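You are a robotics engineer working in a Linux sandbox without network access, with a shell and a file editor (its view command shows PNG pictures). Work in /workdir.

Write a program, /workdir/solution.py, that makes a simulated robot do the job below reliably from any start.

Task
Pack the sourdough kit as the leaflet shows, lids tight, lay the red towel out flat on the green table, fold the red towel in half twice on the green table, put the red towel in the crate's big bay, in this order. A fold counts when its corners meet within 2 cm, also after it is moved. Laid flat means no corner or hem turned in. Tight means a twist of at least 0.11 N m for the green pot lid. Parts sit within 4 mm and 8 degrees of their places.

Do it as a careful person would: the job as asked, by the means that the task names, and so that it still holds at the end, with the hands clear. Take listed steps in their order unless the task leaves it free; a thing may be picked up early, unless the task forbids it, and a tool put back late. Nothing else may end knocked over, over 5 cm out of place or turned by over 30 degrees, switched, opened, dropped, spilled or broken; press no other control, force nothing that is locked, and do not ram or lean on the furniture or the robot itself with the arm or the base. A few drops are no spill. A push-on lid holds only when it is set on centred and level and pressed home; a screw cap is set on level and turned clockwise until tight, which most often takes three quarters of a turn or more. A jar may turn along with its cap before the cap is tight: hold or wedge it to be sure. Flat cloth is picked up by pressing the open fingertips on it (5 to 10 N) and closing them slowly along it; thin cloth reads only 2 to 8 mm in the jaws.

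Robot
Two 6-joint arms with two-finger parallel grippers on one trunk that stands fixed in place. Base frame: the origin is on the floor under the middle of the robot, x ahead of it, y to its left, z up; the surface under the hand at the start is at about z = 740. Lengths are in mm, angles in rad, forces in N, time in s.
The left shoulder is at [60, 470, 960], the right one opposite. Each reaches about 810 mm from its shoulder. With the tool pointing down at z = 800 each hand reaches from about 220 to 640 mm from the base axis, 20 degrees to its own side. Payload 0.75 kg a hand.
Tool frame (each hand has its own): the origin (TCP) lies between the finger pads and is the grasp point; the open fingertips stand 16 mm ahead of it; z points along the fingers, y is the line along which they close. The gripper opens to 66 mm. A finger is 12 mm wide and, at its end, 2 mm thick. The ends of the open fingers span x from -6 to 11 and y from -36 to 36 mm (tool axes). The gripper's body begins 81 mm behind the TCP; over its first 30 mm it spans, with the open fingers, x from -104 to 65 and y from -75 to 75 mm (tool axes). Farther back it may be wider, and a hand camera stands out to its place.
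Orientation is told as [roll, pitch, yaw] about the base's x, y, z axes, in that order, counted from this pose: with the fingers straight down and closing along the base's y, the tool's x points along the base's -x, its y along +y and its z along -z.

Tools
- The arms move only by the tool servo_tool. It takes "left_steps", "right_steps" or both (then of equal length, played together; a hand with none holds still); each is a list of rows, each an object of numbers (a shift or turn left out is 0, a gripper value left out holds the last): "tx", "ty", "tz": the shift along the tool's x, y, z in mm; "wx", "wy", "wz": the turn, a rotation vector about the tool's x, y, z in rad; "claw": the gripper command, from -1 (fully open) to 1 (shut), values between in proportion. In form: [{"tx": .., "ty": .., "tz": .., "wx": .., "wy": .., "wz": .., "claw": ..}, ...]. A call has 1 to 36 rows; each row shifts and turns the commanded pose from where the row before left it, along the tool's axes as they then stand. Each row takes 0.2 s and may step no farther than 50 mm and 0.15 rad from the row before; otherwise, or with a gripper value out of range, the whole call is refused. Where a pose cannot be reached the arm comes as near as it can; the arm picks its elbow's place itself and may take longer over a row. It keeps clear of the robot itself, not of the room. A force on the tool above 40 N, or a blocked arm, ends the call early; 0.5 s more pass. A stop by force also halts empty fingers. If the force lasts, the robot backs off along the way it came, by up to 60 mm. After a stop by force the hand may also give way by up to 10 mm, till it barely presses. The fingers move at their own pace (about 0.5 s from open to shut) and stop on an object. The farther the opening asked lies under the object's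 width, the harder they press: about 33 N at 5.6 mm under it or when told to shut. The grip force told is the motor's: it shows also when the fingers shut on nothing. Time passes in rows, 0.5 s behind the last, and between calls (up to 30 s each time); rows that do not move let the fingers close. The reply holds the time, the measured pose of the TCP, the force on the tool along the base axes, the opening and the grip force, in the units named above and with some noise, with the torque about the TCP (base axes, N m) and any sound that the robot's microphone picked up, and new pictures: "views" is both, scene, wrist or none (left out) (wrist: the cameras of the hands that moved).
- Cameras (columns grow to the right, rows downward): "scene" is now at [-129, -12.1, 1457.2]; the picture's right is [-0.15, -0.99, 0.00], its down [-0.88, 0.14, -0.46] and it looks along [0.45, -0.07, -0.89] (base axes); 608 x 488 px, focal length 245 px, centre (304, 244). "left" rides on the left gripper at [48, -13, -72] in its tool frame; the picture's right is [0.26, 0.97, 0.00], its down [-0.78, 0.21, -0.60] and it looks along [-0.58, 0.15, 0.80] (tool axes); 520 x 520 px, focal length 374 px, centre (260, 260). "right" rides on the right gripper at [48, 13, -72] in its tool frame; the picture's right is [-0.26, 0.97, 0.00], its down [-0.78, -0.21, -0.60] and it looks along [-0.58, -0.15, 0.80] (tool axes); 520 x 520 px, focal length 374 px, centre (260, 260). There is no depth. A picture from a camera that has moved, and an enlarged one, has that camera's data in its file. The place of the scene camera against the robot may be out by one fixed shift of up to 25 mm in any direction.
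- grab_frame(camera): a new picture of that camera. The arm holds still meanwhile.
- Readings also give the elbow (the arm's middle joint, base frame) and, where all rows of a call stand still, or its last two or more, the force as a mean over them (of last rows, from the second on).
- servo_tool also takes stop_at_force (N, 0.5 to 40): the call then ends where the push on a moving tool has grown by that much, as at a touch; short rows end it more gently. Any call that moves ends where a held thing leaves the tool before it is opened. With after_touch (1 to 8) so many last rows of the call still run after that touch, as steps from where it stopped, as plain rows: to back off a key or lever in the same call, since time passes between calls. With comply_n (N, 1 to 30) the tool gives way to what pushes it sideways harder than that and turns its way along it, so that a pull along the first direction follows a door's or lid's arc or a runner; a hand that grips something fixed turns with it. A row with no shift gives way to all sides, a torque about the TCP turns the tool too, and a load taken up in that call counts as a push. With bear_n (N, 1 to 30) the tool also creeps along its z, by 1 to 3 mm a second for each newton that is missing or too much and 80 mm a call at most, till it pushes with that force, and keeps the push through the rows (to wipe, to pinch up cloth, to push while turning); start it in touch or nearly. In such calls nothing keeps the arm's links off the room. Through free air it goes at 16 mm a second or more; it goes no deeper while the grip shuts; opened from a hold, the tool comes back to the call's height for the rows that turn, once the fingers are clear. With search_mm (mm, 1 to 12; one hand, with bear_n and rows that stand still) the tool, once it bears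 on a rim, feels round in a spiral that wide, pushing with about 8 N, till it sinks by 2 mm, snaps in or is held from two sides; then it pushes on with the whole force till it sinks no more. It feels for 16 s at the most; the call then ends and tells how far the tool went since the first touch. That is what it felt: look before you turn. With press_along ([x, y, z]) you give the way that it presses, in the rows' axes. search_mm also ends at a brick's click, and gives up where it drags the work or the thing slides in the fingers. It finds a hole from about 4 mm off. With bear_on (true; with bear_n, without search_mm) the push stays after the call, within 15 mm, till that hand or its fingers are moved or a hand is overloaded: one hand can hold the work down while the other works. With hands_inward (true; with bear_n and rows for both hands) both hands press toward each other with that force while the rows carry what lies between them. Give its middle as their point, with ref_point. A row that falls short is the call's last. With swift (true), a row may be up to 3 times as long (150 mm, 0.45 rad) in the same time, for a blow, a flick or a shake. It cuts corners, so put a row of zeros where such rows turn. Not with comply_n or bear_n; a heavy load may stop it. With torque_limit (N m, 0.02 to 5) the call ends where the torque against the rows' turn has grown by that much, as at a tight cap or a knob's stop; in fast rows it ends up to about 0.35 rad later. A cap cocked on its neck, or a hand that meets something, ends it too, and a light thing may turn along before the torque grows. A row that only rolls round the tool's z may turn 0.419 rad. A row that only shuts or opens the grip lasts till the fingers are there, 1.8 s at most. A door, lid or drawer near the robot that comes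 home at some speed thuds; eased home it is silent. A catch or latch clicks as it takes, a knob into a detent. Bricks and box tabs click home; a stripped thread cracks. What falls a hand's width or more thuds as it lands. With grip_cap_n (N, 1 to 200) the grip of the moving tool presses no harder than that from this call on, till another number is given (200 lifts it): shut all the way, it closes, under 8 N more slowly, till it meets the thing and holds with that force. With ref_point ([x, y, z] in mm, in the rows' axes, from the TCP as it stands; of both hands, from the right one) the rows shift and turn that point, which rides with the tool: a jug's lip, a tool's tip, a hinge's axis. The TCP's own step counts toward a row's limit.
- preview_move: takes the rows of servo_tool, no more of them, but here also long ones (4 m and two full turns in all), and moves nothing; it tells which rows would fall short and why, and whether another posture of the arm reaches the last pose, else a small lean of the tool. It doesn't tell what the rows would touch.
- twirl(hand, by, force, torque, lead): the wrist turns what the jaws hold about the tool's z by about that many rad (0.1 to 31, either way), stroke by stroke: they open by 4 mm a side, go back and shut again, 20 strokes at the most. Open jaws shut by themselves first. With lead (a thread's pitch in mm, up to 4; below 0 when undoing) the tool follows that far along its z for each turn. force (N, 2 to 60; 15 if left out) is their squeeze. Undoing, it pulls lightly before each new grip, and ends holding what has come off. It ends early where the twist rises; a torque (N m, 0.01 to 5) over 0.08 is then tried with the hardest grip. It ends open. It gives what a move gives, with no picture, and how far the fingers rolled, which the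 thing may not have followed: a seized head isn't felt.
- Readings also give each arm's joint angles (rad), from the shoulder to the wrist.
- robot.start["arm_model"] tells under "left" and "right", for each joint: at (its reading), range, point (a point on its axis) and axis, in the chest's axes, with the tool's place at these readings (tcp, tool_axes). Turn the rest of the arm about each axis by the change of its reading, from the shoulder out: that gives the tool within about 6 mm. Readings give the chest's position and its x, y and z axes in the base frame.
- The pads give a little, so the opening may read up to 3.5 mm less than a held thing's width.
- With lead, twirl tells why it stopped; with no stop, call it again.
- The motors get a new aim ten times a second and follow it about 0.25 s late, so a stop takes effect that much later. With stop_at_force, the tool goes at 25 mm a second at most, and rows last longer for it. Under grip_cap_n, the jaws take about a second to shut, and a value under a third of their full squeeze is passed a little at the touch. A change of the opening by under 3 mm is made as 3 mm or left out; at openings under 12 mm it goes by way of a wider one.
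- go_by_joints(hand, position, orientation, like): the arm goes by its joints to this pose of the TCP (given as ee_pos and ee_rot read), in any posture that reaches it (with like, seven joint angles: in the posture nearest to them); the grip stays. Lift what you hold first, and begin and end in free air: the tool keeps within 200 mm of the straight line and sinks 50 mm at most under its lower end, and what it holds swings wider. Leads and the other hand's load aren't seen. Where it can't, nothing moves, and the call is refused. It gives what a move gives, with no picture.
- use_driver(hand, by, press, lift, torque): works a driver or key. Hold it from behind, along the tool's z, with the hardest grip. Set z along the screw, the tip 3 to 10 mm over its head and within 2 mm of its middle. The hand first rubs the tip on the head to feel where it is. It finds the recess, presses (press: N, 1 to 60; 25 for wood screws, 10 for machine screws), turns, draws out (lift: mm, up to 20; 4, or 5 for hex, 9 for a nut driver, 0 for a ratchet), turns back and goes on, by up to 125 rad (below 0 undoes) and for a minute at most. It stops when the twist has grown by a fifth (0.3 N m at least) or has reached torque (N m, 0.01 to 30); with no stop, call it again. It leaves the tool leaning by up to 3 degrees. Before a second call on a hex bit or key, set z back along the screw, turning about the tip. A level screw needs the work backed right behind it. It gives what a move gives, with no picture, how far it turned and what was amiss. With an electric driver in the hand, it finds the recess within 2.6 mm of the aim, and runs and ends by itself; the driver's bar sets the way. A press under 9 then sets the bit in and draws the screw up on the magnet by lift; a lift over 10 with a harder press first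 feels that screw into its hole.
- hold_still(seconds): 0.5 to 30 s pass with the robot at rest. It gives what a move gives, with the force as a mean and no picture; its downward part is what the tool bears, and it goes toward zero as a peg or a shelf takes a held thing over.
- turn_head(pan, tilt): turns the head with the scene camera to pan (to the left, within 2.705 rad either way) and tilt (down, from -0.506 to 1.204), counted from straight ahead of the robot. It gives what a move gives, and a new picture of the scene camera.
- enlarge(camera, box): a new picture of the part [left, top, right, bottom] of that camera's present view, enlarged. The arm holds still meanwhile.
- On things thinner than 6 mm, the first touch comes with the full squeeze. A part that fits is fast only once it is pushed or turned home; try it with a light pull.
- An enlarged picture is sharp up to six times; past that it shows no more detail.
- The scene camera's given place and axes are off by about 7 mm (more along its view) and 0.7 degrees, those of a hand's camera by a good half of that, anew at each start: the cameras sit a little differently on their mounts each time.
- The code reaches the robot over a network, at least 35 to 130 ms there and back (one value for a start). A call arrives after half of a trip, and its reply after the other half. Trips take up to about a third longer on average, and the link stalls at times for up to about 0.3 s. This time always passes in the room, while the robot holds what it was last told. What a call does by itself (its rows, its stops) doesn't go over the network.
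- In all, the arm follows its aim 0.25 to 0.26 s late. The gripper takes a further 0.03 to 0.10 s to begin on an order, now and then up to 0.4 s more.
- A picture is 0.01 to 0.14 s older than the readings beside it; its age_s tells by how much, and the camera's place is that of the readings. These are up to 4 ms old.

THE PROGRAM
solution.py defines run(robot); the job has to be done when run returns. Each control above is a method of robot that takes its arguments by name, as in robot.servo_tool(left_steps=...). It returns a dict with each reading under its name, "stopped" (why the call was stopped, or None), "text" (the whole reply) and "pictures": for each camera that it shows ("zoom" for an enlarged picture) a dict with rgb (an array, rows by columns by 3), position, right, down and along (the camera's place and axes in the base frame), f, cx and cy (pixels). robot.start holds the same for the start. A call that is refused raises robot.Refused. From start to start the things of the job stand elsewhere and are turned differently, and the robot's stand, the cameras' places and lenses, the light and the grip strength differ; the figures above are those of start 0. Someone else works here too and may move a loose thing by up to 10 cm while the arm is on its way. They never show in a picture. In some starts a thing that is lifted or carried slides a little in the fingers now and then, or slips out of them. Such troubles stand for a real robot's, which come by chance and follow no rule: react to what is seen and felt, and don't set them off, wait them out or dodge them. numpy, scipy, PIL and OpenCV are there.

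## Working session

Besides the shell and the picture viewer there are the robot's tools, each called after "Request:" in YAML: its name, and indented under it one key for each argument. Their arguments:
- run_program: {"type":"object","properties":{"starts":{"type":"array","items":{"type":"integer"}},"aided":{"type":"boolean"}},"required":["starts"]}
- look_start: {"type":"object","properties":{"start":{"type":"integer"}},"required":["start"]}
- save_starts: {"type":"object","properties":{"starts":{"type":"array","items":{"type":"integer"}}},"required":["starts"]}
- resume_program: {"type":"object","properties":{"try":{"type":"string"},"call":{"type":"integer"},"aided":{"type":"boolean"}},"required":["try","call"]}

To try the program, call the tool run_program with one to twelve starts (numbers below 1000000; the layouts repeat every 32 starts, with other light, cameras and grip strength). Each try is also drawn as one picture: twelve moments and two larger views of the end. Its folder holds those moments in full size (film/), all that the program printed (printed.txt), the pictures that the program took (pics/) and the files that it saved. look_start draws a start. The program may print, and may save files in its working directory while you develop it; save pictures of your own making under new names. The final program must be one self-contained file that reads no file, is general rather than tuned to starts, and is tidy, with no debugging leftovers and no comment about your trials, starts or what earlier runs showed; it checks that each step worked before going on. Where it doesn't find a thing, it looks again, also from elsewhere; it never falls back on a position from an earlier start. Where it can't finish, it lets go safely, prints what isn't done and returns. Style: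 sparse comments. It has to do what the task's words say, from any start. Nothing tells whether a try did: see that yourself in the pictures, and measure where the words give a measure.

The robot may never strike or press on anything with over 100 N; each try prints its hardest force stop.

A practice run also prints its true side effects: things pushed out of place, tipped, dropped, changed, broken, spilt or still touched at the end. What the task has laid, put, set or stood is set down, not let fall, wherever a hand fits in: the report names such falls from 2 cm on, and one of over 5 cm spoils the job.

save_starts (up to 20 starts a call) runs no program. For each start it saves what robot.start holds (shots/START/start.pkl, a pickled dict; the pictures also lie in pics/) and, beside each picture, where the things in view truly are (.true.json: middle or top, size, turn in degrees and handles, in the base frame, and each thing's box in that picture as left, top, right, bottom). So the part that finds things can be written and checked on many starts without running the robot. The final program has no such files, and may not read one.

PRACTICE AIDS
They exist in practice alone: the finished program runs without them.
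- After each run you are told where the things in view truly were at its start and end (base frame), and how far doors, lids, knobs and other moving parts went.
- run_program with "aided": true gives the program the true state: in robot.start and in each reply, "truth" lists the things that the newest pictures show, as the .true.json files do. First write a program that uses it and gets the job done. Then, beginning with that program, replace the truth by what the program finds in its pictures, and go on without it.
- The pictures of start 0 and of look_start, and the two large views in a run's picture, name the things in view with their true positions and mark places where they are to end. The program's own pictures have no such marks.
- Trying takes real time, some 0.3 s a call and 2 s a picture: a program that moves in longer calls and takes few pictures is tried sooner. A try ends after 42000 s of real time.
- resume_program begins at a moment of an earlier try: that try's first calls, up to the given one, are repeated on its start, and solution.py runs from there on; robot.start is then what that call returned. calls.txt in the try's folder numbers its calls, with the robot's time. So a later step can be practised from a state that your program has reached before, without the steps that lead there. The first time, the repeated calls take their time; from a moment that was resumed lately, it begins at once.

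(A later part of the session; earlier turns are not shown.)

```bash
cd /workdir && cat src/10_geom.py src/20_view.py src/30_kin.py src/40_rig.py
```

```text
"""Packs the sourdough kit, lays out and folds the red towel and puts it in the crate's bay."""
import collections
import contextlib
import itertools

import cv2
import numpy as np
from scipy import ndimage
from scipy.spatial import cKDTree
from scipy.spatial.transform import Rotation

TABLE = 740.0
DEG = np.pi / 180
X, Y, Z = np.eye(3)
norm = np.linalg.norm


class Trouble(Exception):
    """A step did not work."""


# ---------------------------------------------------------------- geometry

def first(option):
    return option[0]


def spin(vector):
    return cv2.Rodrigues(np.asarray(vector, float))[0]


def pose(p=(0, 0, 0), R=np.eye(3)):
    T = np.eye(4)
    T[:3, :3], T[:3, 3] = R, p
    return T


def standing(xy, yaw=0.0, z=TABLE):
    return pose([xy[0], xy[1], z], spin(yaw * Z))


def inverse(T):
    return pose(-T[:3, :3].T @ T[:3, 3], T[:3, :3].T)


def carry(T, points):
    return np.asarray(points, float) @ T[:3, :3].T + T[:3, 3]


def shifted(T, by):
    return pose(T[:3, 3] + by, T[:3, :3])


def nudged(T, twist):
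    return pose(T[:3, 3] + twist[:3], spin(twist[3:]) @ T[:3, :3])


def gap(A, B):
    return np.r_[B[:3, 3] - A[:3, 3], Rotation.from_matrix(B[:3, :3] @ A[:3, :3].T).as_rotvec()]


def unit(v):
    v = np.asarray(v, float)
    return v / (norm(v, axis=-1, keepdims=True) + 1e-12)


def wrap(angle):
    return (angle + np.pi) % (2 * np.pi) - np.pi


def bearing(v):
    return np.arctan2(v[1], v[0])


def heading(angle):
    return np.array([np.cos(angle), np.sin(angle), 0.0])


def tilt(T):
    return np.arccos(np.clip(T[2, 2], -1, 1))


def upright(T, p):
    return standing(p, bearing(T[:3, 0]), p[2])


def spread(*sigmas):
    """Covariance of a twist from three deviations in mm and three in degrees."""
    return np.diag((np.array(sigmas, float) * [1, 1, 1, DEG, DEG, DEG] + 1e-5) ** 2)


def downward(yaw, lean=0.0):
    """Tool axes with the fingers pointing down, leaning toward the bearing yaw."""
    return spin(yaw * Z) @ spin((np.pi - lean) * Y)
# ---------------------------------------------------------------- pictures

# Each tint is a stretch in the plane of log(R/G) and log(B/G), with a tolerance.
TINTS = {
    'table': ((-.22, -.13), (-.29, -.19), .10),
    'green': ((-.60, -.28), (-1.2, -.48), .19),
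    'yellow': ((.17, -.72), (.32, -1.9), .20),
    'blue': ((-.36, .24), (-.8, .55), .20),
    'purple': ((.22, .22), (.65, .65), .16),
    'red': ((.66, -.13), (1.7, -.3), .24),
    'wood': ((.12, -.24), (.30, -.60), .11),
    'grey': ((.01, -.07), (-.01, .06), .10),
}


class View:
    """A picture and the pose T of its camera."""

    def __init__(self, rgb, T, f, centre):
        self.T, self.f, self.centre = T, f, np.asarray(centre) - 0.5
        self.rgb = cv2.GaussianBlur(np.asarray(rgb, np.float32), (0, 0), 0.8)
        self.size = np.array(self.rgb.shape[1::-1])
        self.clear = np.ones(self.rgb.shape[:2], np.float32)
        logs = np.log(self.rgb + 6)
        self.chroma = logs[..., ::2] - logs[..., 1:2]
        usual = np.float32([-.255, -.155])
        table = self.chroma[::4, ::4].reshape(-1, 2)
        table = table[norm(table - usual, axis=1) < .16]
        if len(table) > 200:
            self.chroma -= np.median(table, 0) - usual
        self.maps = {}

    @property
    def eye(self):
        return self.T[:3, 3]

    def tint(self, name):
        if name not in self.maps:
            if name == 'white':
                self.maps[name] = self.tint('grey') * np.clip(self.rgb[..., 1] / 40 - 2, 0, 1)
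            else:
                a, b, tolerance = map(np.float32, TINTS[name])
                along = np.clip((self.chroma - a) @ (b - a) / ((b - a) @ (b - a)), 0, 1)
                off = norm(self.chroma - a - along[..., None] * (b - a), axis=2)
                self.maps[name] = np.clip(2 - 1.5 * off / tolerance, 0, 1)
        return self.maps[name]

    def project(self, points):
        d = (np.asarray(points) - self.eye) @ self.T[:3, :3]
        return d[..., :2] / np.maximum(d[..., 2:], 1) * self.f + self.centre

    def onto(self, pixels, z):
        d = (np.asarray(pixels) - self.centre) / self.f @ self.T[:3, :2].T + self.T[:3, 2]
        return self.eye + d * (z - self.eye[2]) / d[..., 2:]

    def sees(self, points):
        return sample(self.clear, self.project(points)) > 0.99


def sample(image, pixels):
    grid = np.asarray(pixels, np.float32)
    if not grid.size:
        return np.zeros(grid.shape[:-1] + image.shape[2:])
    values = cv2.remap(image, grid.reshape(-1, grid.shape[-2], 2), None, cv2.INTER_LINEAR)
    return values.reshape(grid.shape[:-1] + image.shape[2:])


def camera_pose(picture):
    axes = np.array([picture['right'], picture['down'], picture['along']], float).T
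    return pose(picture['position'], Rotation.from_matrix(axes).as_matrix())


def blobs(mask, least):
    """The connected patches of a mask, largest first."""
    count, labels, stats, _ = cv2.connectedComponentsWithStats(np.uint8(mask))
    order = sorted(range(1, count), key=lambda k: -stats[k, 4])
    return [labels == k for k in order if stats[k, 4] >= least]


# ---------------------------------------------------------------- shapes

def drum(radius, low, high):
    return np.array([-radius, -radius, low]), np.array([radius, radius, high]), True


def block(low, high):
    return np.array(low, float), np.array(high, float), False


def line(a, b, out, step):
    """Edge samples: each a point, the edge's direction and the way out of the coloured side."""
    a, b = np.array(a, float), np.array(b, float)
    count = int(np.clip(norm(b - a) / step, 1, 120))
    points = a + (np.arange(count)[:, None] + 0.5) / count * (b - a)
    return np.stack(np.broadcast_arrays(points, unit(b - a), out), 1)


def ring(centre, radius, step, outward=1.0, rise=0.0):
    angles = np.linspace(0, 2 * np.pi, int(2 * np.pi * radius / step) + 6, endpoint=False)
    radial = np.c_[np.cos(angles), np.sin(angles), 0 * angles]
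    return np.stack([centre + radius * radial, np.cross(Z, radial), outward * radial + rise * Z], 1)


def drum_outline(low, high, eye, step):
    radius, edges = high[0], []
    for z, side in ((low[2], -1), (high[2], 1)):
        rim = ring(z * Z, radius, step, 0.7, 0.7 * side)
        wall_shows = rim[:, 0, :2] @ eye[:2] > radius ** 2
        edges.append(rim[wall_shows != (side * (eye[2] - z) > 0)])
    if norm(eye[:2]) > radius:
        for side in (-1, 1):
            out = heading(bearing(eye) + side * np.arccos(radius / norm(eye[:2])))
            edges.append(line(radius * out + low[2] * Z, radius * out + high[2] * Z, out, step))
    return edges


def block_outline(low, high, eye, step):
    faces = [(k, side, bound[k]) for k in range(3) for side, bound in ((-1, low), (1, high))]
    edges = []
    for i, si, ci in faces:
        for j, sj, cj in faces:
            if i != j and si * (eye[i] - ci) > 0 >= sj * (eye[j] - cj):
                a, b, out = low.copy(), high.copy(), np.zeros(3)
                a[[i, j]] = b[[i, j]] = ci, cj
                out[[i, j]] = 0.7 * si, 0.7 * sj
                edges.append(line(a, b, out, step))
    return edges


class Thing:
    """A rigid thing made of drums and blocks; T is the pose of the middle of its foot."""

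    def __init__(self, name, tint, solids, rims=(), seat=None):
        self.name, self.tint, self.solids, self.rims, self.seat = name, tint, solids, rims, seat
        self.is_round = solids[0][2]
        self.radius = max(high[0] for _, high, _ in solids)
        self.width = 2 * max(high[1] for _, high, _ in solids)
        self.height = max([high[2] for _, high, _ in solids] + [centre[2] for centre, _ in rims])
        self.T = None

    @property
    def foot(self):
        return self.T[:3, 3]

    @property
    def middle(self):
        return carry(self.T, self.height / 2 * Z)

    @property
    def top(self):
        return max(carry(self.T, corners)[:, 2].max() for corners in self.corners())

    def corners(self):
        """For each solid, points that span it, in the thing's own frame."""
        for low, high, is_round in self.solids:
            plan = (ring(0 * Z, high[0], 12)[:, 0, :2] if is_round else
                    [(x, y) for x in np.linspace(low[0], high[0], 5) for y in (low[1], high[1])])
            yield np.array([[x, y, z] for x, y in plan for z in (low[2], high[2])])

    def cast(self, eye, points):
        """Where the rays from the eye first meet the thing; 1 is at the points."""
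        back = inverse(self.T)
        o = carry(back, eye)
        d = carry(back, points) - o + 1e-9
        nearest = np.full(len(d), np.inf)
        for low, high, is_round in self.solids:
            a, b = (low - o) / d, (high - o) / d
            near, far = np.minimum(a, b).max(1), np.maximum(a, b).min(1)
            if is_round:
                A, B = (d[:, :2] ** 2).sum(1), d[:, :2] @ o[:2]
                root = np.sqrt(np.maximum(B * B - A * (o[:2] @ o[:2] - high[0] ** 2), 0))
                near, far = np.maximum(near, (-B - root) / A), np.minimum(far, (root - B) / A)
            nearest = np.where((0 < near) & (near < far), np.minimum(nearest, near), nearest)
        return nearest

    def contour(self, eye, step):
        return np.vstack([edge for low, high, is_round in self.solids
                          for edge in (drum_outline if is_round else block_outline)(low, high, eye, step)])

    def markings(self, step):
        return [ring(np.array(centre, float), radius, step, -1.0) for centre, radius in self.rims]

    def outline(self, view):
        step = 4 * norm(view.eye - self.middle) / view.f
        contour = self.contour(carry(inverse(self.T), view.eye), step)
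        edges = np.vstack([contour] + self.markings(step)) @ self.T[:3, :3].T
        edges[:, 0] += self.foot
        meets = self.cast(view.eye, edges[:, 0] + 0.8 * edges[:, 2])
        return edges[np.where(np.arange(len(edges)) < len(contour), np.isinf(meets), meets > 0.999)]


class Crate(Thing):
    DECK, FLOOR = 23.0, 5.0
    HOLES = ((-78, -161, 27.3), (0, -161, 24.85), (78, -161, 22.4), (78, -95, 19.9), (-82, -95, 20.4))
    SLOT = np.array([0, -93.0, 0])
    BAY = np.array([0, 62.0, FLOOR])

    def __init__(self):
        solids = [block((-126, -195, 0), (126, -65, self.DECK)), block((-126, 190, 0), (126, 195, 36)),
                  block((-126, -65, 0), (-121, 195, 36)), block((121, -65, 0), (126, 195, 36))]
        super().__init__('crate', 'wood', solids, [((x, y, self.DECK), r) for x, y, r in self.HOLES])

    def contour(self, eye, step):
        edges = super().contour(eye, step)
        inside = (np.abs(edges[:, 0, :2]) < (125, 194)).all(1)
        edges[inside, 0, 2] = np.maximum(edges[inside, 0, 2], self.FLOOR)
        return edges

    def markings(self, step):
        slot = self.SLOT + self.DECK * Z
        sides = [line(slot + side * across - along, slot + side * across + along, -side * unit(across), step)
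                 for across, along in ((3.05 * Y, 40 * X), (41.3 * X, 2 * Y)) for side in (-1, 1)]
        return super().markings(step) + sides


class Table(Thing):
    def __init__(self):
        super().__init__('table', 'table', [block((-350, -600, -25), (350, 600, 0))])

    def contour(self, eye, step):
        edges = super().contour(eye, step)
        return edges[edges[:, 0, 2] > -0.1]


class Fingers(Thing):
    """The two wedges of a gripper, in its tool frame."""

    def __init__(self, opening):
        super().__init__('fingers', 'grey', [drum(1, 0, 1)])
        self.opening, self.T = opening, pose()

    def hulls(self, view, length):
        for side in (-1, 1):
            corners = np.array([[x, side * (self.opening / 2 + y), 15.7 - d] for d in (0, length)
                                for x in (8.4 + .196 * d, -1.6 - .353 * d) for y in (.095 * d, 1.65 + .445 * d)])
            yield corners[cv2.convexHull(np.float32(view.project(corners)), returnPoints=False)[:, 0]]

    def outline(self, view):
        edges = np.vstack([line(a, b, unit(np.cross(b - a, a - view.eye)), 0.8)
                           for hull in self.hulls(view, 30) for a, b in zip(hull, np.roll(hull, -1, 0))])
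        return edges[edges[:, 0, 2] > -6]

    def mask(self, view):
        for hull in self.hulls(view, 75):
            corners = np.int32(view.project(hull))
            cv2.fillConvexPoly(view.clear, corners, 0.0)
            cv2.polylines(view.clear, [corners], True, 0.0, 5)


# ---------------------------------------------------------------- fitting shapes to pictures

def trace(view, thing, others=()):
    """The thing's visible edge points, their pixels and their outward normals in the picture."""
    edges = thing.outline(view)
    edges = edges[view.sees(edges[:, 0])]
    for other in others:
        if other is not thing:
            behind = np.inf if other.tint == thing.tint else 1.0
            edges = edges[(other.cast(view.eye, edges[:, 0] + 1.5 * edges[:, 2] + 1.5 * Z) >= behind)
                          & (other.cast(view.eye, edges[:, 0] - edges[:, 2] + 1.5 * Z) >= 1.0)]
    pixels = view.project(edges[:, 0])
    normals = unit(view.project(edges[:, 0] + edges[:, 1]) - pixels)[:, ::-1] * (1, -1)
    outward = ((view.project(edges[:, 0] + edges[:, 2]) - pixels) * normals).sum(1)
    return edges[:, 0], pixels, normals * np.sign(outward)[:, None]


def probe(view, tint, pixels, normals, reach, any_edge=False):
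    """How far out along each normal the picture's edge lies, and how distinct it is (0 to 1)."""
    steps = np.arange(-reach - 3.5, reach + 3.6, 0.5)
    grid = pixels[:, None] + steps[:, None] * normals[:, None]
    beside = normals[:, None, ::-1] * (1.2, -1.2)
    rgb = (sample(view.rgb, grid + beside) + sample(view.rgb, grid - beside)) / 2
    member, clear = sample(view.tint(tint), grid), sample(view.clear, grid) > 0.99
    change = (rgb[:, 4:-8] - rgb[:, 8:-4]) / (rgb.mean((1, 2), keepdims=True) + 20)
    contrast = norm(change, axis=2)
    fitting = np.maximum(member[:, :-12] - member[:, 12:], 0)
    if tint in ('wood', 'white'):
        fitting = np.maximum(fitting, member[:, :-12] * np.minimum(change[..., 0] * 8, 1))
    if any_edge:
        fitting = np.maximum(fitting, np.minimum(5 * contrast, 0.7))
    fitting *= clear[:, :-12] & clear[:, 12:]
    before, middle, after = contrast[:, :-2], contrast[:, 1:-1], contrast[:, 2:]
    fitting = fitting[:, 1:-1] * (middle >= np.maximum(before, after))
    offsets = steps[7:-7] + (after - before) / np.maximum(8 * middle - 4 * before - 4 * after, 1e-3)
    best = np.arange(len(pixels)), (middle * fitting * np.exp(-0.5 * (steps[7:-7] / reach) ** 2)).argmax(1)
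    return np.clip(offsets[best], -reach, reach), fitting[best]


def match(view, traces, reach, width=3):
    """The shift of the traced outlines, within reach pixels, that best agrees with the tints."""
    span = np.arange(-(reach // width), reach // width + 1) * width
    shifts = np.stack(np.meshgrid(span, span), -1).reshape(-1, 1, 2)
    score, count = np.zeros(len(shifts)), 8
< truncated lines 388-444 >
...th > 0.3) & (np.abs(offset) < 1.5)).sum() / (len(points) + 8)
            depth = (points - view.eye) @ view.T[:3, 2]
            pull = np.c_[view.f * normals, -((pixels - view.centre) * normals).sum(1)] / depth[:, None]
            pull = pull @ view.T[:3, :3].T
            slope = np.zeros((len(points), len(prior)))
            slope[:, :6] = -np.c_[pull, np.cross(points - view.eye, pull)]
            slope[:, 6 * k:6 * k + 6] = np.c_[pull, np.cross(points - thing.foot, pull)]
            slopes.append(slope)
            offsets.append(offset)
            strengths.append(strength * (strength > 0.2))
        if not slopes:
            break
        slope, offset, strength = np.vstack(slopes), np.concatenate(offsets), np.concatenate(strengths)
        gone = np.concatenate([gap(origin, body.T) for origin, body in zip(origins, bodies)])
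        step = np.zeros(len(prior))
        for scale in (1, 0.5, 0.35, 0.3):
            weight = strength / (1 + ((offset - slope @ step) / (scale * reach)) ** 2) ** 2
            normal = slope.T @ (weight[:, None] * slope) + prior
            step = np.linalg.solve(normal, slope.T @ (weight * offset) - prior @ gone)
        for body, twist in zip(bodies, step.reshape(-1, 6)):
            body.T = nudged(body.T, twist)
    return found, np.linalg.inv(normal)[:6, :6]
# ---------------------------------------------------------------- arm geometry

UPPER = np.array([59.4, 0, 300.0])
LINKS = (0 * Z, UPPER, 300 * Z, 0 * Z, 199.7 * Z, 0 * Z)
AXES = (Z, Y, Y, Z, Y, Z)
REACH = 602.0


def forward(shoulder, q):
    """The tool pose and its Jacobian."""
    p, R, joints = shoulder, np.eye(3), []
    for axis, link, angle in zip(AXES, LINKS, q):
        joints.append((p, R @ axis))
        R = R @ spin(axis * angle)
        p = p + R @ link
    return pose(p, R), np.array([np.r_[np.cross(axis, p - at), axis] for at, axis in joints]).T


def wrist(T):
    return carry(T, -LINKS[4])


def backward(shoulder, T):
    w = wrist(T) - shoulder
    a, b = norm(UPPER), norm(LINKS[2])
    d = min(norm(w), a + b - 0.01)
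    rise = np.arccos((a * a + d * d - b * b) / (2 * a * d))
    bend = np.arccos((d * d - a * a - b * b) / (2 * a * b))
    crook = np.arctan2(UPPER[0], UPPER[2])
    q = [bearing(w), np.arctan2(norm(w[:2]), w[2]) - rise - crook, bend + crook]
    R = (spin(q[0] * Z) @ spin((q[1] + q[2]) * Y)).T @ T[:3, :3]
    return np.array(q + [bearing(R[:, 2]), np.arccos(np.clip(R[2, 2], -1, 1)), np.arctan2(R[2, 1], -R[2, 0])])


def weight_moments(q):
    """Roughly what each joint bears of the arm's weight, in N m."""
    T, J = forward(0 * Z, q)
    hand = J[2] + np.cross(J[3:].T, -110 * T[:3, 2])[:, 2]
    upper, fore = (spin(q[1] * Y) @ UPPER)[0], 300 * np.sin(q[1] + q[2])
    return (-7 * hand + [0, 12 * upper + 4 * fore, 4 * fore, 0, 0, 0]) / 1000
# ---------------------------------------------------------------- the robot

OPEN = 66.0
TIP = np.array([3.4, 0, 15.7])
PAD = np.array([2.6, 0, 11.7])
FIXED = spread(0, 0, 0, 0, 0, 0)
STIFFNESS = np.array([345, 345, 345, 200, 200, 200]) * 1000.0
ROW_KEYS = ('tx', 'ty', 'tz', 'wx', 'wy', 'wz')


class Arm:
    """One arm. Poses are true ones: the errors of its readings are learnt from its camera."""

    def __init__(self, rig, side):
        self.rig, self.side = rig, side
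        self.shoulder = np.array(rig.reply['arm_model'][side]['point'][1]) + np.round(rig.reply['chest position'])
        self.sign = np.sign(self.shoulder[1])
        self.errors = np.zeros(18)  # joint zeros, twist of the base, twist of the tool
        self.doubt = np.diag(np.r_[(DEG * np.array([1, .3, .4, 2.5, 2, 2.5])) ** 2,
                                   np.diag(spread(15, 15, 2, .15, .15, .1)), np.diag(spread(.8, .7, .5, .25, .3, .1))])
        self.mount = inverse(self.reading) @ camera_pose(rig.reply['pictures'][side])
        self.slack = np.zeros(6)
        self.command = pose(self.compensated(self.angles)[:3, 3], downward(0))
        self.bias = np.zeros(6)
        self.aim = self.load = self.hold = None

    @property
    def reading(self):
        R = Rotation.from_euler('xyz', self.rig.reply[self.side + '_ee_rot']).as_matrix()
        return pose(self.rig.reply[self.side + '_ee_pos'], R @ downward(0))

    @property
    def angles(self):
        return backward(self.shoulder, self.reading)

    @property
    def width(self):
        return self.rig.reply[self.side + '_grip_width']

    @property
    def tool(self):
        return self.true(self.angles, self.errors)

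    @property
    def tip(self):
        return carry(self.tool, TIP)

    def frames(self, errors):
        return nudged(pose(self.shoulder), errors[6:12]), nudged(pose(), errors[12:])

    def true(self, q, errors):
        base, tool = self.frames(errors)
        return base @ forward(0 * Z, q + errors[:6])[0] @ tool

    def joints(self, T):
        base, tool = self.frames(self.errors)
        return backward(0 * Z, inverse(base) @ T @ inverse(tool)) - self.errors[:6]

    def strain(self, T):
        """0 where the arm reaches the pose with ease, 1 at its limits."""
        w = wrist(T) - self.shoulder - self.errors[6:9]
        if norm(w) > REACH:
            return (norm(w) - REACH) / 40 + 1
        q = self.joints(T)
        return max(0, (norm(w) - REACH) / 40 + 1, (220 - norm(w[:2])) / 70, (0.55 - q[4]) / 0.33, (q[4] - 1.9) / 0.25,
                   (abs(q[5]) - 2.5) / 0.45, (abs(q[3]) - 2.4) / 0.5, (q[1] - 1.1) / 0.11)

    def radial(self, point):
        return bearing(point[:2] - self.shoulder[:2])

    def compensated(self, q):
        """The command under which the joints come to rest at q, given their sag and friction."""
        load = weight_moments(q)
        friction = np.array([4.0, 3.6 + 1.15 * abs(load[1]), 7.0, 2.2, 1.8, 5.0])
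        return forward(self.shoulder, q + (friction * self.slack - 2.9 * load) / 1000)[0]

    def path(self, goal, speed=210.0, start=None, least=1):
        start = self.tool if start is None else start
        qa, qb = self.joints(start), self.joints(goal)
        a, b = start[:3, 3], goal[:3, 3]
        halfway = self.true((qa + qb) / 2, self.errors)
        turn = norm(gap(start, halfway)[3:]) + norm(gap(halfway, goal)[3:])
        count = int(np.ceil(max(norm(b - a) / (0.2 * speed), turn / 0.11, np.abs(qb - qa).max() / 0.2, least)))
        strides = np.ones(count) if count < 2 else np.r_[0.5, np.ones(count - 1), 0.6, 0.2]
        return [pose(a + s * (b - a), self.true(qa + s * (qb - qa), self.errors)[:3, :3])
                for s in np.cumsum(strides) / strides.sum()]

    def row(self, command):
        step = gap(pose(), inverse(self.command) @ command)
        step /= max(1, norm(step[:3]) / 49.5, norm(step[3:]) / 0.149)
        self.command = self.command @ nudged(pose(), step)
        return dict(zip(ROW_KEYS, map(float, step)))

    def rows(self, path):
        rows, last = [], self.angles
        for T in path:
            q = self.joints(T)
            self.slack = np.clip(self.slack + (q - last) / 0.004, -1, 1)
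            rows.append(self.row(nudged(self.compensated(q), self.bias)))
            last = q
        return rows

    def resync(self):
        self.command, self.bias = self.reading, np.zeros(6)

    def go(self, *goals, **options):
        return self.rig.go(*[{self: goal} for goal in goals], **options)

    def miss(self, goal, point=TIP):
        return carry(self.tool, point) - carry(goal, point)

    def nudge(self, by, point=TIP):
        """A small shift of a point of the tool. The wrist, whose joints stick least, makes most of it."""
        centre = wrist(self.command)
        lever = carry(self.command, point) - centre
        turn = 0.7 * np.cross(lever, by * (1, 1, 0)) / (lever @ lever)
        command = pose(centre + by - np.cross(turn, lever), spin(turn) @ self.command[:3, :3]) @ pose(LINKS[4])
        self.act([self.row(command)])

    def lower(self, goal, point=TIP, stride=3.0, push=6.0, gate=None):
        """Sinks to the goal in short steered steps, or till the command is ahead by push; returns the height left.

        Down to the height gate it sinks slowly unless it is well centred."""
        lag, miss = 0.0, self.miss(goal, point)
        for _ in range(40):
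            if miss[2] < 0.7 or lag > push:
                break
            down = min(stride, miss[2] + 0.5)
            if gate is not None and gate + 1 < miss[2] < gate + 7 and norm(miss[:2]) > 1.0:
                down = 1.2
            self.nudge(np.r_[-0.6 * np.clip(miss[:2], -4, 4), -down], point)
            height, miss = miss[2], self.miss(goal, point)
            lag = max(0.85 * lag + down - (height - miss[2]), 0)
            log('     lower', miss, '%.1f' % lag)  #DBG
        return miss[2]

    def pressing(self, force, start):
        """The command, past the pose start, under which the joints push straight down."""
        q = self.joints(start)
        return self.true(q - force * forward(0 * Z, q)[1][2] / STIFFNESS, self.errors)

    def press(self, force, start):
        return self.rig.follow({self: self.path(self.pressing(force, start), 80, self.aim)}, touching=True)

    def roll(self, angle, step=0.14, **options):
        """Turns the last joint alone."""
        count = int(np.ceil(abs(angle) / step))
        self.command = self.command @ pose(R=spin(angle * Z))
        return self.act([{'wz': float(angle / count)}] * count, **options)

    def grip(self, opening, steps=1, **options):
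        claws = 1 - 2 * np.linspace(self.width, opening, steps + 1)[1:] / OPEN
        return self.act([{'claw': float(np.clip(claw, -1, 1))} for claw in claws], **options)

    def check_load(self):
        if self.load and self.width < max(self.load.width - 12, 0.8):
            part, self.load = self.load, None
            raise Trouble(f'the {part.name} slipped out of the fingers')

    def act(self, rows, **options):
        reply = self.rig.call('servo_tool', **{self.side + '_steps': rows}, **options)
        if 'bear_n' in options or reply['stopped']:
            self.resync()
        return reply

    def picture(self):
        """What the hand's camera sees, placed in the tool frame."""
        shot = self.rig.call('grab_frame', camera=self.side)['pictures'][self.side]
        return View(shot['rgb'], self.mount, shot['f'], (shot['cx'], shot['cy']))

    def find_mount(self, views):
        """Places the camera by the outline of the open fingers, against the brightest of all the backgrounds."""
        view = View(np.max([view.rgb for view in views], 0), self.mount, views[0].f, views[0].centre + 0.5)
        fingers = Fingers(self.width)
        slide(view, fingers, [pose()], np.array(list(itertools.product(range(-12, 13), repeat=3))))
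        view.T, fingers.T = inverse(fingers.T) @ view.T, pose()
        align(view, {fingers: FIXED}, (), spread(5, 4, 5, .3, .3, .3), (4, 3, 2, 2), self.mount, any_edge=True)
        log('  mount', self.side, '%.2f' % align(view, {fingers: FIXED}, reaches=(2,), any_edge=True)[0][fingers], tw(gap(self.mount, view.T)))  #DBG
        self.mount = view.T

    def camera_model(self):
        """The camera's pose, and how it changes with the errors."""
        q = self.angles
        T = self.true(q, self.errors) @ self.mount
        return T, np.array([gap(T, self.true(q, self.errors + 1e-5 * e) @ self.mount) for e in np.eye(18)]).T * 1e5


class Rig:
    """The robot: both arms and the scene camera."""

    def __init__(self, robot):
        self.robot, self.reply = robot, robot.start
        self.left, self.right = Arm(self, 'left'), Arm(self, 'right')
        self.arms = self.left, self.right
        self.head, self.sounds = None, ''

    def call(self, name, **arguments):
        reply = getattr(self.robot, name)(**arguments)
        record(name, arguments, reply)  #DBG
        self.sounds += str(reply.get('heard', ''))
        if 'left_ee_pos' in reply:
            self.reply = reply
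        return reply

    def follow(self, paths, rest=0, touching=False, **options):
        """Plays the paths together; tells whether they ran to their end."""
        count = max(map(len, paths.values())) + rest
        for arm, path in paths.items():
            arm.aim = path[-1]
        rows = {arm: arm.rows(path + path[-1:] * (count - len(path))) for arm, path in paths.items()}
        for at in range(0, count, 36):
            reply = self.call('servo_tool', **{arm.side + '_steps': rows[arm][at:at + 36] for arm in paths},
                              **options)
            if reply['stopped'] or any('out of reach' in key for key in reply):
                for arm in paths:
                    arm.resync()
                return False
        if not touching:
            for arm in paths:
                arm.bias = gap(arm.compensated(arm.angles), arm.command)
        return True

    def go(self, *legs, speed=210.0, **options):
        """Moves the arms in step through the legs, each of which gives a pose for every arm that moves."""
        paths = {arm: [arm.tool] for arm in legs[0]}
        for leg in legs:
            count = max(len(arm.path(goal, speed, paths[arm][-1])) for arm, goal in leg.items())
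            for arm, goal in leg.items():
                paths[arm] += arm.path(goal, speed, paths[arm][-1], max(count - 2, 1))
        return self.follow({arm: path[1:] for arm, path in paths.items()}, **options)

    def park(self, arms=None):
        paths = {}
        for arm in arms or self.arms:
            goal = pose([290, arm.sign * 620, 1000], downward(0))
            if norm(gap(arm.tool, goal)[:3]) > 40:
                raised = shifted(arm.tool, max(900 - arm.tool[2, 3], 0) * Z)
                paths[arm] = arm.path(raised) + arm.path(goal, start=raised)
        if paths:
            self.follow(paths)

    def face(self, pan, tilt):
        self.call('turn_head', pan=pan, tilt=tilt)
        self.call('hold_still', seconds=0.5)
        shot = self.call('grab_frame', camera='scene')['pictures']['scene']
        self.head = View(shot['rgb'], camera_pose(shot), shot['f'], (shot['cx'], shot['cy']))

    def overview(self, points, f):
        """An enlarged scene picture of focal length f, tiled so as to cover the points."""
        size = self.head.size
        pixels = np.clip(self.head.project(points), 0, size)
        tile = size * self.head.f / f
        counts = np.minimum(np.ceil(np.ptp(pixels, axis=0) / tile - 0.02), size // tile).astype(int)
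        corner = np.clip((pixels.min(0) + pixels.max(0) - counts * tile) / 2, 0, size - counts * tile)
        shots = [[self.call('enlarge', camera='scene', box=np.r_[corner + tile * (i, j), corner + tile * (i + 1, j + 1)]
                            .tolist())['pictures']['zoom'] for i in range(counts[0])] for j in range(counts[1])]
        shot = shots[0][0]
        return View(np.vstack([np.hstack([shot['rgb'] for shot in row]) for row in shots]),
                    self.head.T, shot['f'], (shot['cx'], shot['cy']))
```

```bash
cd /workdir && cat src/50_scene.py src/55_plan.py
```

```text
# ---------------------------------------------------------------- what is on the table

POTS = (('green', 52, 62), ('yellow', 47, 56), ('purple', 42, 50), ('blue', 37, 44))
CELL = 4.0
GRID = np.stack(np.meshgrid(np.arange(140, 1080, CELL), np.arange(-920, 800, CELL), TABLE, indexing='ij'), -1)[:, :, 0]
STILL = spread(.4, .4, 0, 0, 0, .1)
LOOSE = spread(12, 12, 0, 0, 0, 8)


def disk(radius):
    return cv2.getStructuringElement(cv2.MORPH_ELLIPSE, (2 * radius + 1,) * 2)


def morph(mask, operation, radius):
    return cv2.morphologyEx(np.uint8(mask), operation, disk(radius)) > 0


def cells(points):
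    return np.clip(np.rint((points[..., :2] - GRID[0, 0, :2]) / CELL), 0, np.array(GRID.shape[:2]) - 1).astype(np.int32)


def footprint(points):
    hull = cv2.convexHull(cells(points)[:, ::-1].copy())
    return cv2.fillConvexPoly(np.zeros(GRID.shape[:2], np.float32), hull, 1.0)


class Scene:
    """The things on the table, as last seen."""

    def __init__(self, rig):
        self.rig = rig
        self.table, self.crate = Table(), Crate()
        self.pots, self.lids = [], []
        for (tint, width, height), (x, y, _) in zip(POTS, Crate.HOLES):
            r = width / 2
            self.pots.append(Thing(tint + ' pot', tint, [drum(r + .1, .4, height - 14), drum(r - 2.6, 20, height - 1.3)],
                                   [((0, 0, height), r - 4.6)], pose([x, y, Crate.FLOOR])))
            self.lids.append(Thing(tint + ' lid', tint, [drum(r + .85, 0, 14.5)],
                                   seat=pose([x, y, Crate.FLOOR + height - 11])))
        self.brush = Thing('brush', 'wood', [drum(18.3, .4, 22), drum(19, 22, 31.5), drum(12.5, 42, 53.5)],
                           seat=pose([*Crate.HOLES[4][:2], Crate.FLOOR]))
        self.scraper = Thing('scraper', 'white', [block((-40, -2, 0), (40, 2, 60))],
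                             seat=pose(Crate.SLOT + Crate.FLOOR * Z))
        self.rest = Thing('scraper rest', 'wood', [block((-40, -20, 0), (40, 20, 6)), block((-36, -7, 6), (36, 7, 18))])
        self.rest.width = 14
        self.parts = [self.scraper, self.brush] + self.pots + self.lids
        self.packed = []
        self.towel = self.leaflet = None

    @property
    def known(self):
        return [thing for thing in [self.crate, self.rest] + self.parts if thing.T is not None]

    def on_table(self, points, margin=0.0):
        return (np.abs(carry(inverse(self.table.T), points)[..., :2]) < self.table.solids[0][1][:2] - margin).all(-1)

    def overview(self):
        low, high, _ = self.table.solids[0]
        corners = [[x, y, z] for x, z in ((low[0] - 15, 0), (high[0], 45)) for y in (low[1] - 20, high[1] + 20)]
        return self.rig.overview(carry(self.table.T, corners), 1080)

    def find_table(self):
        """Finds the table and the crate, and from their edges the scene camera's true pose."""
        self.rig.face(0.0, 0.85)
        head = self.rig.head
        patches = blobs(morph(sample(head.tint('table'), head.project(GRID)) > 0.5, cv2.MORPH_OPEN, 3), 10000)
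        if not patches:
            raise Trouble('the green table is not in view')
        low, high = np.percentile(GRID[patches[0]], (0.5, 99.5), axis=0)
        self.table.T = standing([high[0] - 345, (low[1] + high[1]) / 2])
        view = self.overview()
        doubt, free = spread(1, 1, 20, 1.5, 1.5, 1.5), spread(80, 80, 0, 0, 0, 0)
        align(view, {self.table: free}, (), doubt, (40, 30, 20, 10, 6, 3), head.T)
        self.find_crate(view)
        align(view, {self.table: free, self.crate: LOOSE}, [self.crate], doubt, (4, 2, 2), head.T)
        head.T = view.T
        return view

    def best_place(self, view, thing, guesses, reach=24):
        """Tries the guessed poses and leaves the thing at the best; returns how well it fits there."""
        options = []
        others = self.known
        for thing.T in guesses:
            score, shift = match(view, [(thing.tint, trace(view, thing, others))], reach)
            middle = thing.middle
            options.append((score, shifted(thing.T, view.onto(view.project(middle) + shift, middle[2]) - middle)))
        fits = []
        for score, thing.T in sorted(options, key=lambda option: -option[0])[:3]:
            found = align(view, {thing: LOOSE}, others)[0][thing]
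            fits.append(((score + found) / 2, thing.T))
        score, thing.T = max(fits, key=first, default=(0, None))
        return score

    def find_crate(self, view):
        warm = (np.abs(view.chroma - np.float32([.28, -.42])) < (.21, .32)).all(2).astype(np.float32)
        plan = (sample(warm, view.project(GRID + 18 * Z)) > 0.5) & self.on_table(GRID)
        guesses = []
        for patch in blobs(morph(ndimage.binary_fill_holes(plan), cv2.MORPH_OPEN, 4), 2000)[:1]:
            centre, (a, b), angle = cv2.minAreaRect(np.float32(GRID[patch][:, :2]))
            guesses = [standing(centre, (angle + 90 * (a > b) + half + more) * DEG)
                       for half in (0, 180) for more in (-4, -2, 0, 2, 4)]
        if self.crate.T is not None:
            guesses.append(self.crate.T)
        if self.best_place(view, self.crate, guesses) < 0.35:
            raise Trouble('the crate is not in view')
        self.follow_crate()

    def follow_crate(self):
        for part in self.packed:
            part.T = self.crate.T @ part.seat

    def find_part(self, view, part):
        marked = morph(view.tint(part.tint) > 0.5, cv2.MORPH_OPEN, 1)
        stats, centres = cv2.connectedComponentsWithStats(np.uint8(marked))[2:]
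        z = TABLE + 6 * (part is self.scraper)
        spots = view.onto(centres[(stats[:, 4] > 120) & (stats[:, 4] < 15000)], z + part.height / 2)
        yaws = np.arange(0, 180, 15) * DEG if part is self.scraper else (0,)
        part.T = None
        score = self.best_place(view, part, [standing(spot, yaw, z) for spot in spots[self.on_table(spots)] for yaw in yaws])
        log('  find', part.name, round(score, 2))  #DBG
        if score < 0.35:
            part.T = None

    def find_clutter(self, view):
        """Estimates the heights of the towel and of the leaflet, which leans away from its foot."""
        inside = self.on_table(GRID, 12)
        self.towel = np.zeros(GRID.shape[:2], np.float32)
        red = (sample(view.tint('red'), view.project(GRID + 12 * Z)) > 0.5) & inside
        for patch in blobs(morph(red, cv2.MORPH_CLOSE, 4), 300):
            self.towel[patch] = np.minimum(15 + 1.5 * CELL * ndimage.distance_transform_edt(patch), 60)[patch]
        self.leaflet = np.zeros_like(self.towel)
        white = (sample(view.tint('white'), view.project(GRID)) > 0.5) & inside
        for patch in blobs(morph(morph(white, cv2.MORPH_CLOSE, 1), cv2.MORPH_OPEN, 2), 1200):
            behind = np.cumsum(footprint(GRID[patch]), axis=0) * CELL
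            self.leaflet = np.maximum(self.leaflet, np.minimum(2.8 * behind, 280), dtype=np.float32)

    def survey(self):
        """Looks at the whole table with the arms out of the way."""
        self.rig.park()
        if self.table.T is None:
            view = self.find_table()
        else:
            view = self.overview()
            self.find_crate(view)
        wanted = [part for part in self.pots + [self.scraper, self.brush] + self.lids
                  if part not in self.packed and all(arm.load is not part for arm in self.rig.arms)]
        for part in wanted:
            part.T = None
        for part in wanted:
            self.find_part(view, part)
            if part is self.scraper and part.T is not None:
                self.rest.T = shifted(part.T, -6 * Z)
        align(view, {thing: LOOSE for thing in self.known if thing in wanted + [self.rest]}, self.known)
        self.find_clutter(view)
        show('survey', view, self.known + [self.table], self.known)  #DBG
        return view

    def sight(self, arm, target=None, view=None):
        """Looks through the hand's camera: places what it holds and the target, and learns the arm's errors.

        Returns the share of each thing's outline that was seen."""
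        view = view or arm.picture()
        view.T = arm.mount
        Fingers(arm.width).mask(view)
        held = self.check_hold(arm, view) if arm.load and arm.load.is_round else 0
        expected, slopes = arm.camera_model()
        doubt = slopes @ arm.doubt @ slopes.T + spread(.3, .3, .3, .08, .08, .08)
        others = self.known
        marks = [thing for thing in others if all(a.load is not thing for a in self.rig.arms)]
        view.T, reaches = expected, (6, 4, 2.5, 2)
        if np.trace(doubt[3:, 3:]) > (0.8 * DEG) ** 2 or np.trace(doubt[:3, :3]) > 4 ** 2:
            aim(view, marks, others, 88, range(-9, 10, 3))
            aim(view, marks, others, 16, range(-2, 3))
            reaches = (20, 14, 10, 8) + reaches
        elif target is not None:
            self.best_place(view, target, [target.T], 30)
        loose = {thing: LOOSE if thing is target else spread(1.5, 1.5, 1, 1, 1, .1) if thing in self.packed else STILL
                 for thing in marks}
        found, left = align(view, {**loose, self.table: spread(.4, .4, .3, 0, 0, .03)}, others, doubt, reaches, expected)
        change = gap(expected, view.T)
        if max(found.values()) > 0.6 and change @ np.linalg.solve(doubt, change) < 40:
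            gain = arm.doubt @ slopes.T @ np.linalg.inv(doubt)
            arm.errors += gain @ change
            arm.doubt -= gain @ (doubt - left) @ gain.T
            arm.doubt[6:9, 6:9] += 0.02 * np.eye(3)
        log('  sight', arm.side, tw(change), 'chi %.1f' % (change @ np.linalg.solve(doubt, change)), 'held %.2f' % held, {t.name: round(float(f), 1) for t, f in found.items() if f > 0 or t is target})  #DBG
        if arm.load:
            arm.load.T, found[arm.load] = arm.tool @ arm.hold, held
        if target is not None:
            seen = arm.tool @ arm.mount @ inverse(view.T) @ target.T
            target.T = shifted(target.T, (seen[:3, 3] - target.foot) * (1, 1, 0))
        show(arm.side, view, others + [self.table], others)  #DBG
        self.follow_crate()
        return found

    def check_hold(self, arm, view):
        """Finds how a round part sits in the fingers, where it may have slid or pivoted."""
        part = arm.load
        pivoted = [pose(PAD, spin(angle * DEG * Y)) @ pose(-PAD) @ arm.hold for angle in range(-18, 19, 3)]
        slide(view, part, pivoted, np.array([[x, 0, z] for x in range(-8, 9) for z in range(-8, 11)]))
        found = align(view, {part: spread(2, 1, 2, 2, 3, 1)}, reaches=(7, 5, 3, 2, 2), any_edge=True)[0][part]
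        log('  hold', part.name, '%.2f' % found, tw(gap(arm.hold, part.T)))  #DBG
        show('hold', view, [part])  #DBG
        if found > 0.6:
            arm.hold = part.T
        part.T = arm.tool @ arm.hold
        return found

    def follow_moved_crate(self):
        """Finds the crate again near its last place, while an arm may hide some of it."""
        guesses = [self.crate.T @ pose(R=spin(angle * DEG * Z)) for angle in range(-30, 31, 3)]
        if self.best_place(self.overview(), self.crate, guesses, 120) < 0.3:
            raise Trouble('the crate is not in view')
        self.follow_crate()

    def check_blade(self, arm):
        """Finds from the scene camera how the scraper sits in the fingers."""
        part = arm.load
        part.T = arm.tool @ arm.hold
        view = self.rig.overview(part.middle + [[-20, -20, -20], [20, 20, 20]], 1400)
        axes = np.kron(np.eye(2), part.T[:3, :3])
        found = align(view, {part: axes @ spread(6, .3, 6, .1, 8, .1) @ axes.T}, reaches=(20, 14, 9, 6, 4, 2.5))[0][part]
        log('  blade', '%.2f' % found, tw(gap(arm.hold, inverse(arm.tool) @ part.T)))  #DBG
        show('blade', view, [part])  #DBG
        if found > 0.35:
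            arm.hold = inverse(arm.tool) @ part.T
        part.T = arm.tool @ arm.hold
        truth(part)  #DBG

    def calibrate(self):
        """Shows each hand's camera the things on its side from several poses."""
        parts = np.mean([part.foot for part in self.parts if part.T is not None], 0)
        marks = {self.rig.left: parts, self.rig.right: carry(self.crate.T, -80 * Y)}
        stations = []
        for turn, lean, back, z in ((0, 0, 150, 1010), (-60, 0, 120, 930), (0, 28, 190, 920), (60, 0, 120, 930)):
            goals = {}
            for arm, mark in marks.items():
                yaw = arm.radial(mark) + turn * DEG
                spot = (mark - back * heading(yaw) - arm.shoulder)[:2]
                spot = arm.shoulder[:2] + unit(spot) * np.clip(norm(spot), 240 + 3 * lean, 430)
                goals[arm] = pose([*spot, z], downward(bearing(mark[:2] - spot + 40 * heading(yaw)[:2]), lean * DEG))
            self.rig.go(goals, rest=2)
            stations.append((self.rig.reply, {arm: arm.picture() for arm in marks}))
        for arm in marks:
            arm.find_mount([views[arm] for _, views in stations])
        for self.rig.reply, views in stations:
            for arm, view in views.items():
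                self.sight(arm, view=view)
# ---------------------------------------------------------------- keeping clear

PLATE = 200, 833  # front edge and top of the plate that bears the arms
BODY = np.array([[x, y, -81.0] for x in np.linspace(-104, 65, 13) for y in np.linspace(-75, 75, 11)
                 if abs(x) < 50 or abs(y) < 40]
                + [[65, y, z] for z in np.linspace(-72, -150, 6) for y in np.linspace(-45, 45, 7)])


def hand_points(opening):
    fingers = [[x, side * (opening / 2 + y), TIP[2] - d] for d in range(0, 97, 8) for side in (-1, 1)
               for x in np.linspace(-3 - .353 * d, 10 + .196 * d, 3 + d // 30) for y in (.095 * d, 2 + .445 * d)]
    return np.vstack([fingers, BODY])


class Relief:
    """How high things stand on the table, widened by margins of -1 to 4 cells."""

    def __init__(self, scene, *without):
        heights = TABLE + np.maximum(scene.towel * ('towel' not in without), scene.leaflet)
        heights[GRID[..., 0] < PLATE[0]] = PLATE[1]
        for thing in scene.known:
            if thing not in without:
                for corners in thing.corners():
                    corners = carry(thing.T, corners)
                    heights = np.maximum(heights, footprint(corners) * np.float32(corners[:, 2].max()))
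        self.rig, self.heights = scene.rig, heights
        self.maps = np.array([cv2.erode(heights, disk(1))] + [cv2.dilate(heights, disk(margin)) for margin in range(5)])

    def depths(self, points):
        """How deep the points reach into the relief, for each margin."""
        i, j = cells(points).T
        return (self.maps[:, i, j] - points[:, 2]).max(1)

    def cost(self, arm, T, points, rise=80):
        """How awkward and how tight the pose is; about 40 at the limit of what can be done."""
        strain = max(arm.strain(T), arm.strain(shifted(T, rise * Z)))
        if strain > 1:
            return np.inf
        depths, q = self.depths(carry(T, points)), arm.joints(T)
        return (np.inf if depths[0] > 0 else
                np.clip(depths[1:], 0, 8) @ (6, 2, 1, .5, .3) + 40 * strain ** 3 + 2 * abs(q[3]) + 1.5 * q[5] ** 2)

    def best_pose(self, arm, place, hold, opening, turns=24):
        """The cost and the tool pose of the best way to have a thing, held so, at that place."""
        points, best = hand_points(opening), (np.inf, None)
        for turn in range(turns):
            T = place @ pose(R=spin(2 * np.pi * turn / turns * Z)) @ inverse(hold)
            if abs(T[2, 1]) < 0.15:
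                best = min(best, (self.cost(arm, T, points), T), key=first)
        return best

    def route(self, arm, goal):
        """Up, across over everything and down to the goal."""
        points, path = hand_points(arm.width), [arm.tool]
        if arm.load:
            points = np.vstack([points] + [carry(arm.hold, corners) for corners in arm.load.corners()])
        top = max(T[2, 3] + self.depths(carry(T, points))[-1] for T in path + arm.path(goal, 60)) + 15
        if not arm.load and norm(arm.miss(goal)[:2]) > 40:
            top = max(top, TABLE + 95)
        for T in [shifted(T, (top - T[2, 3]) * Z) for T in (arm.tool, goal) if T[2, 3] < top] + [goal]:
            path += arm.path(T, start=path[-1])
        return path[1:]

    def travel(self, goals, rest=2):
        for _ in range(3):
            self.rig.follow({arm: self.route(arm, goal) for arm, goal in goals.items()}, rest)
            for arm in goals:
                arm.check_load()
            if all(norm(arm.miss(goal)) < 12 for arm, goal in goals.items()):
                return
        raise Trouble('an arm is held up')
```

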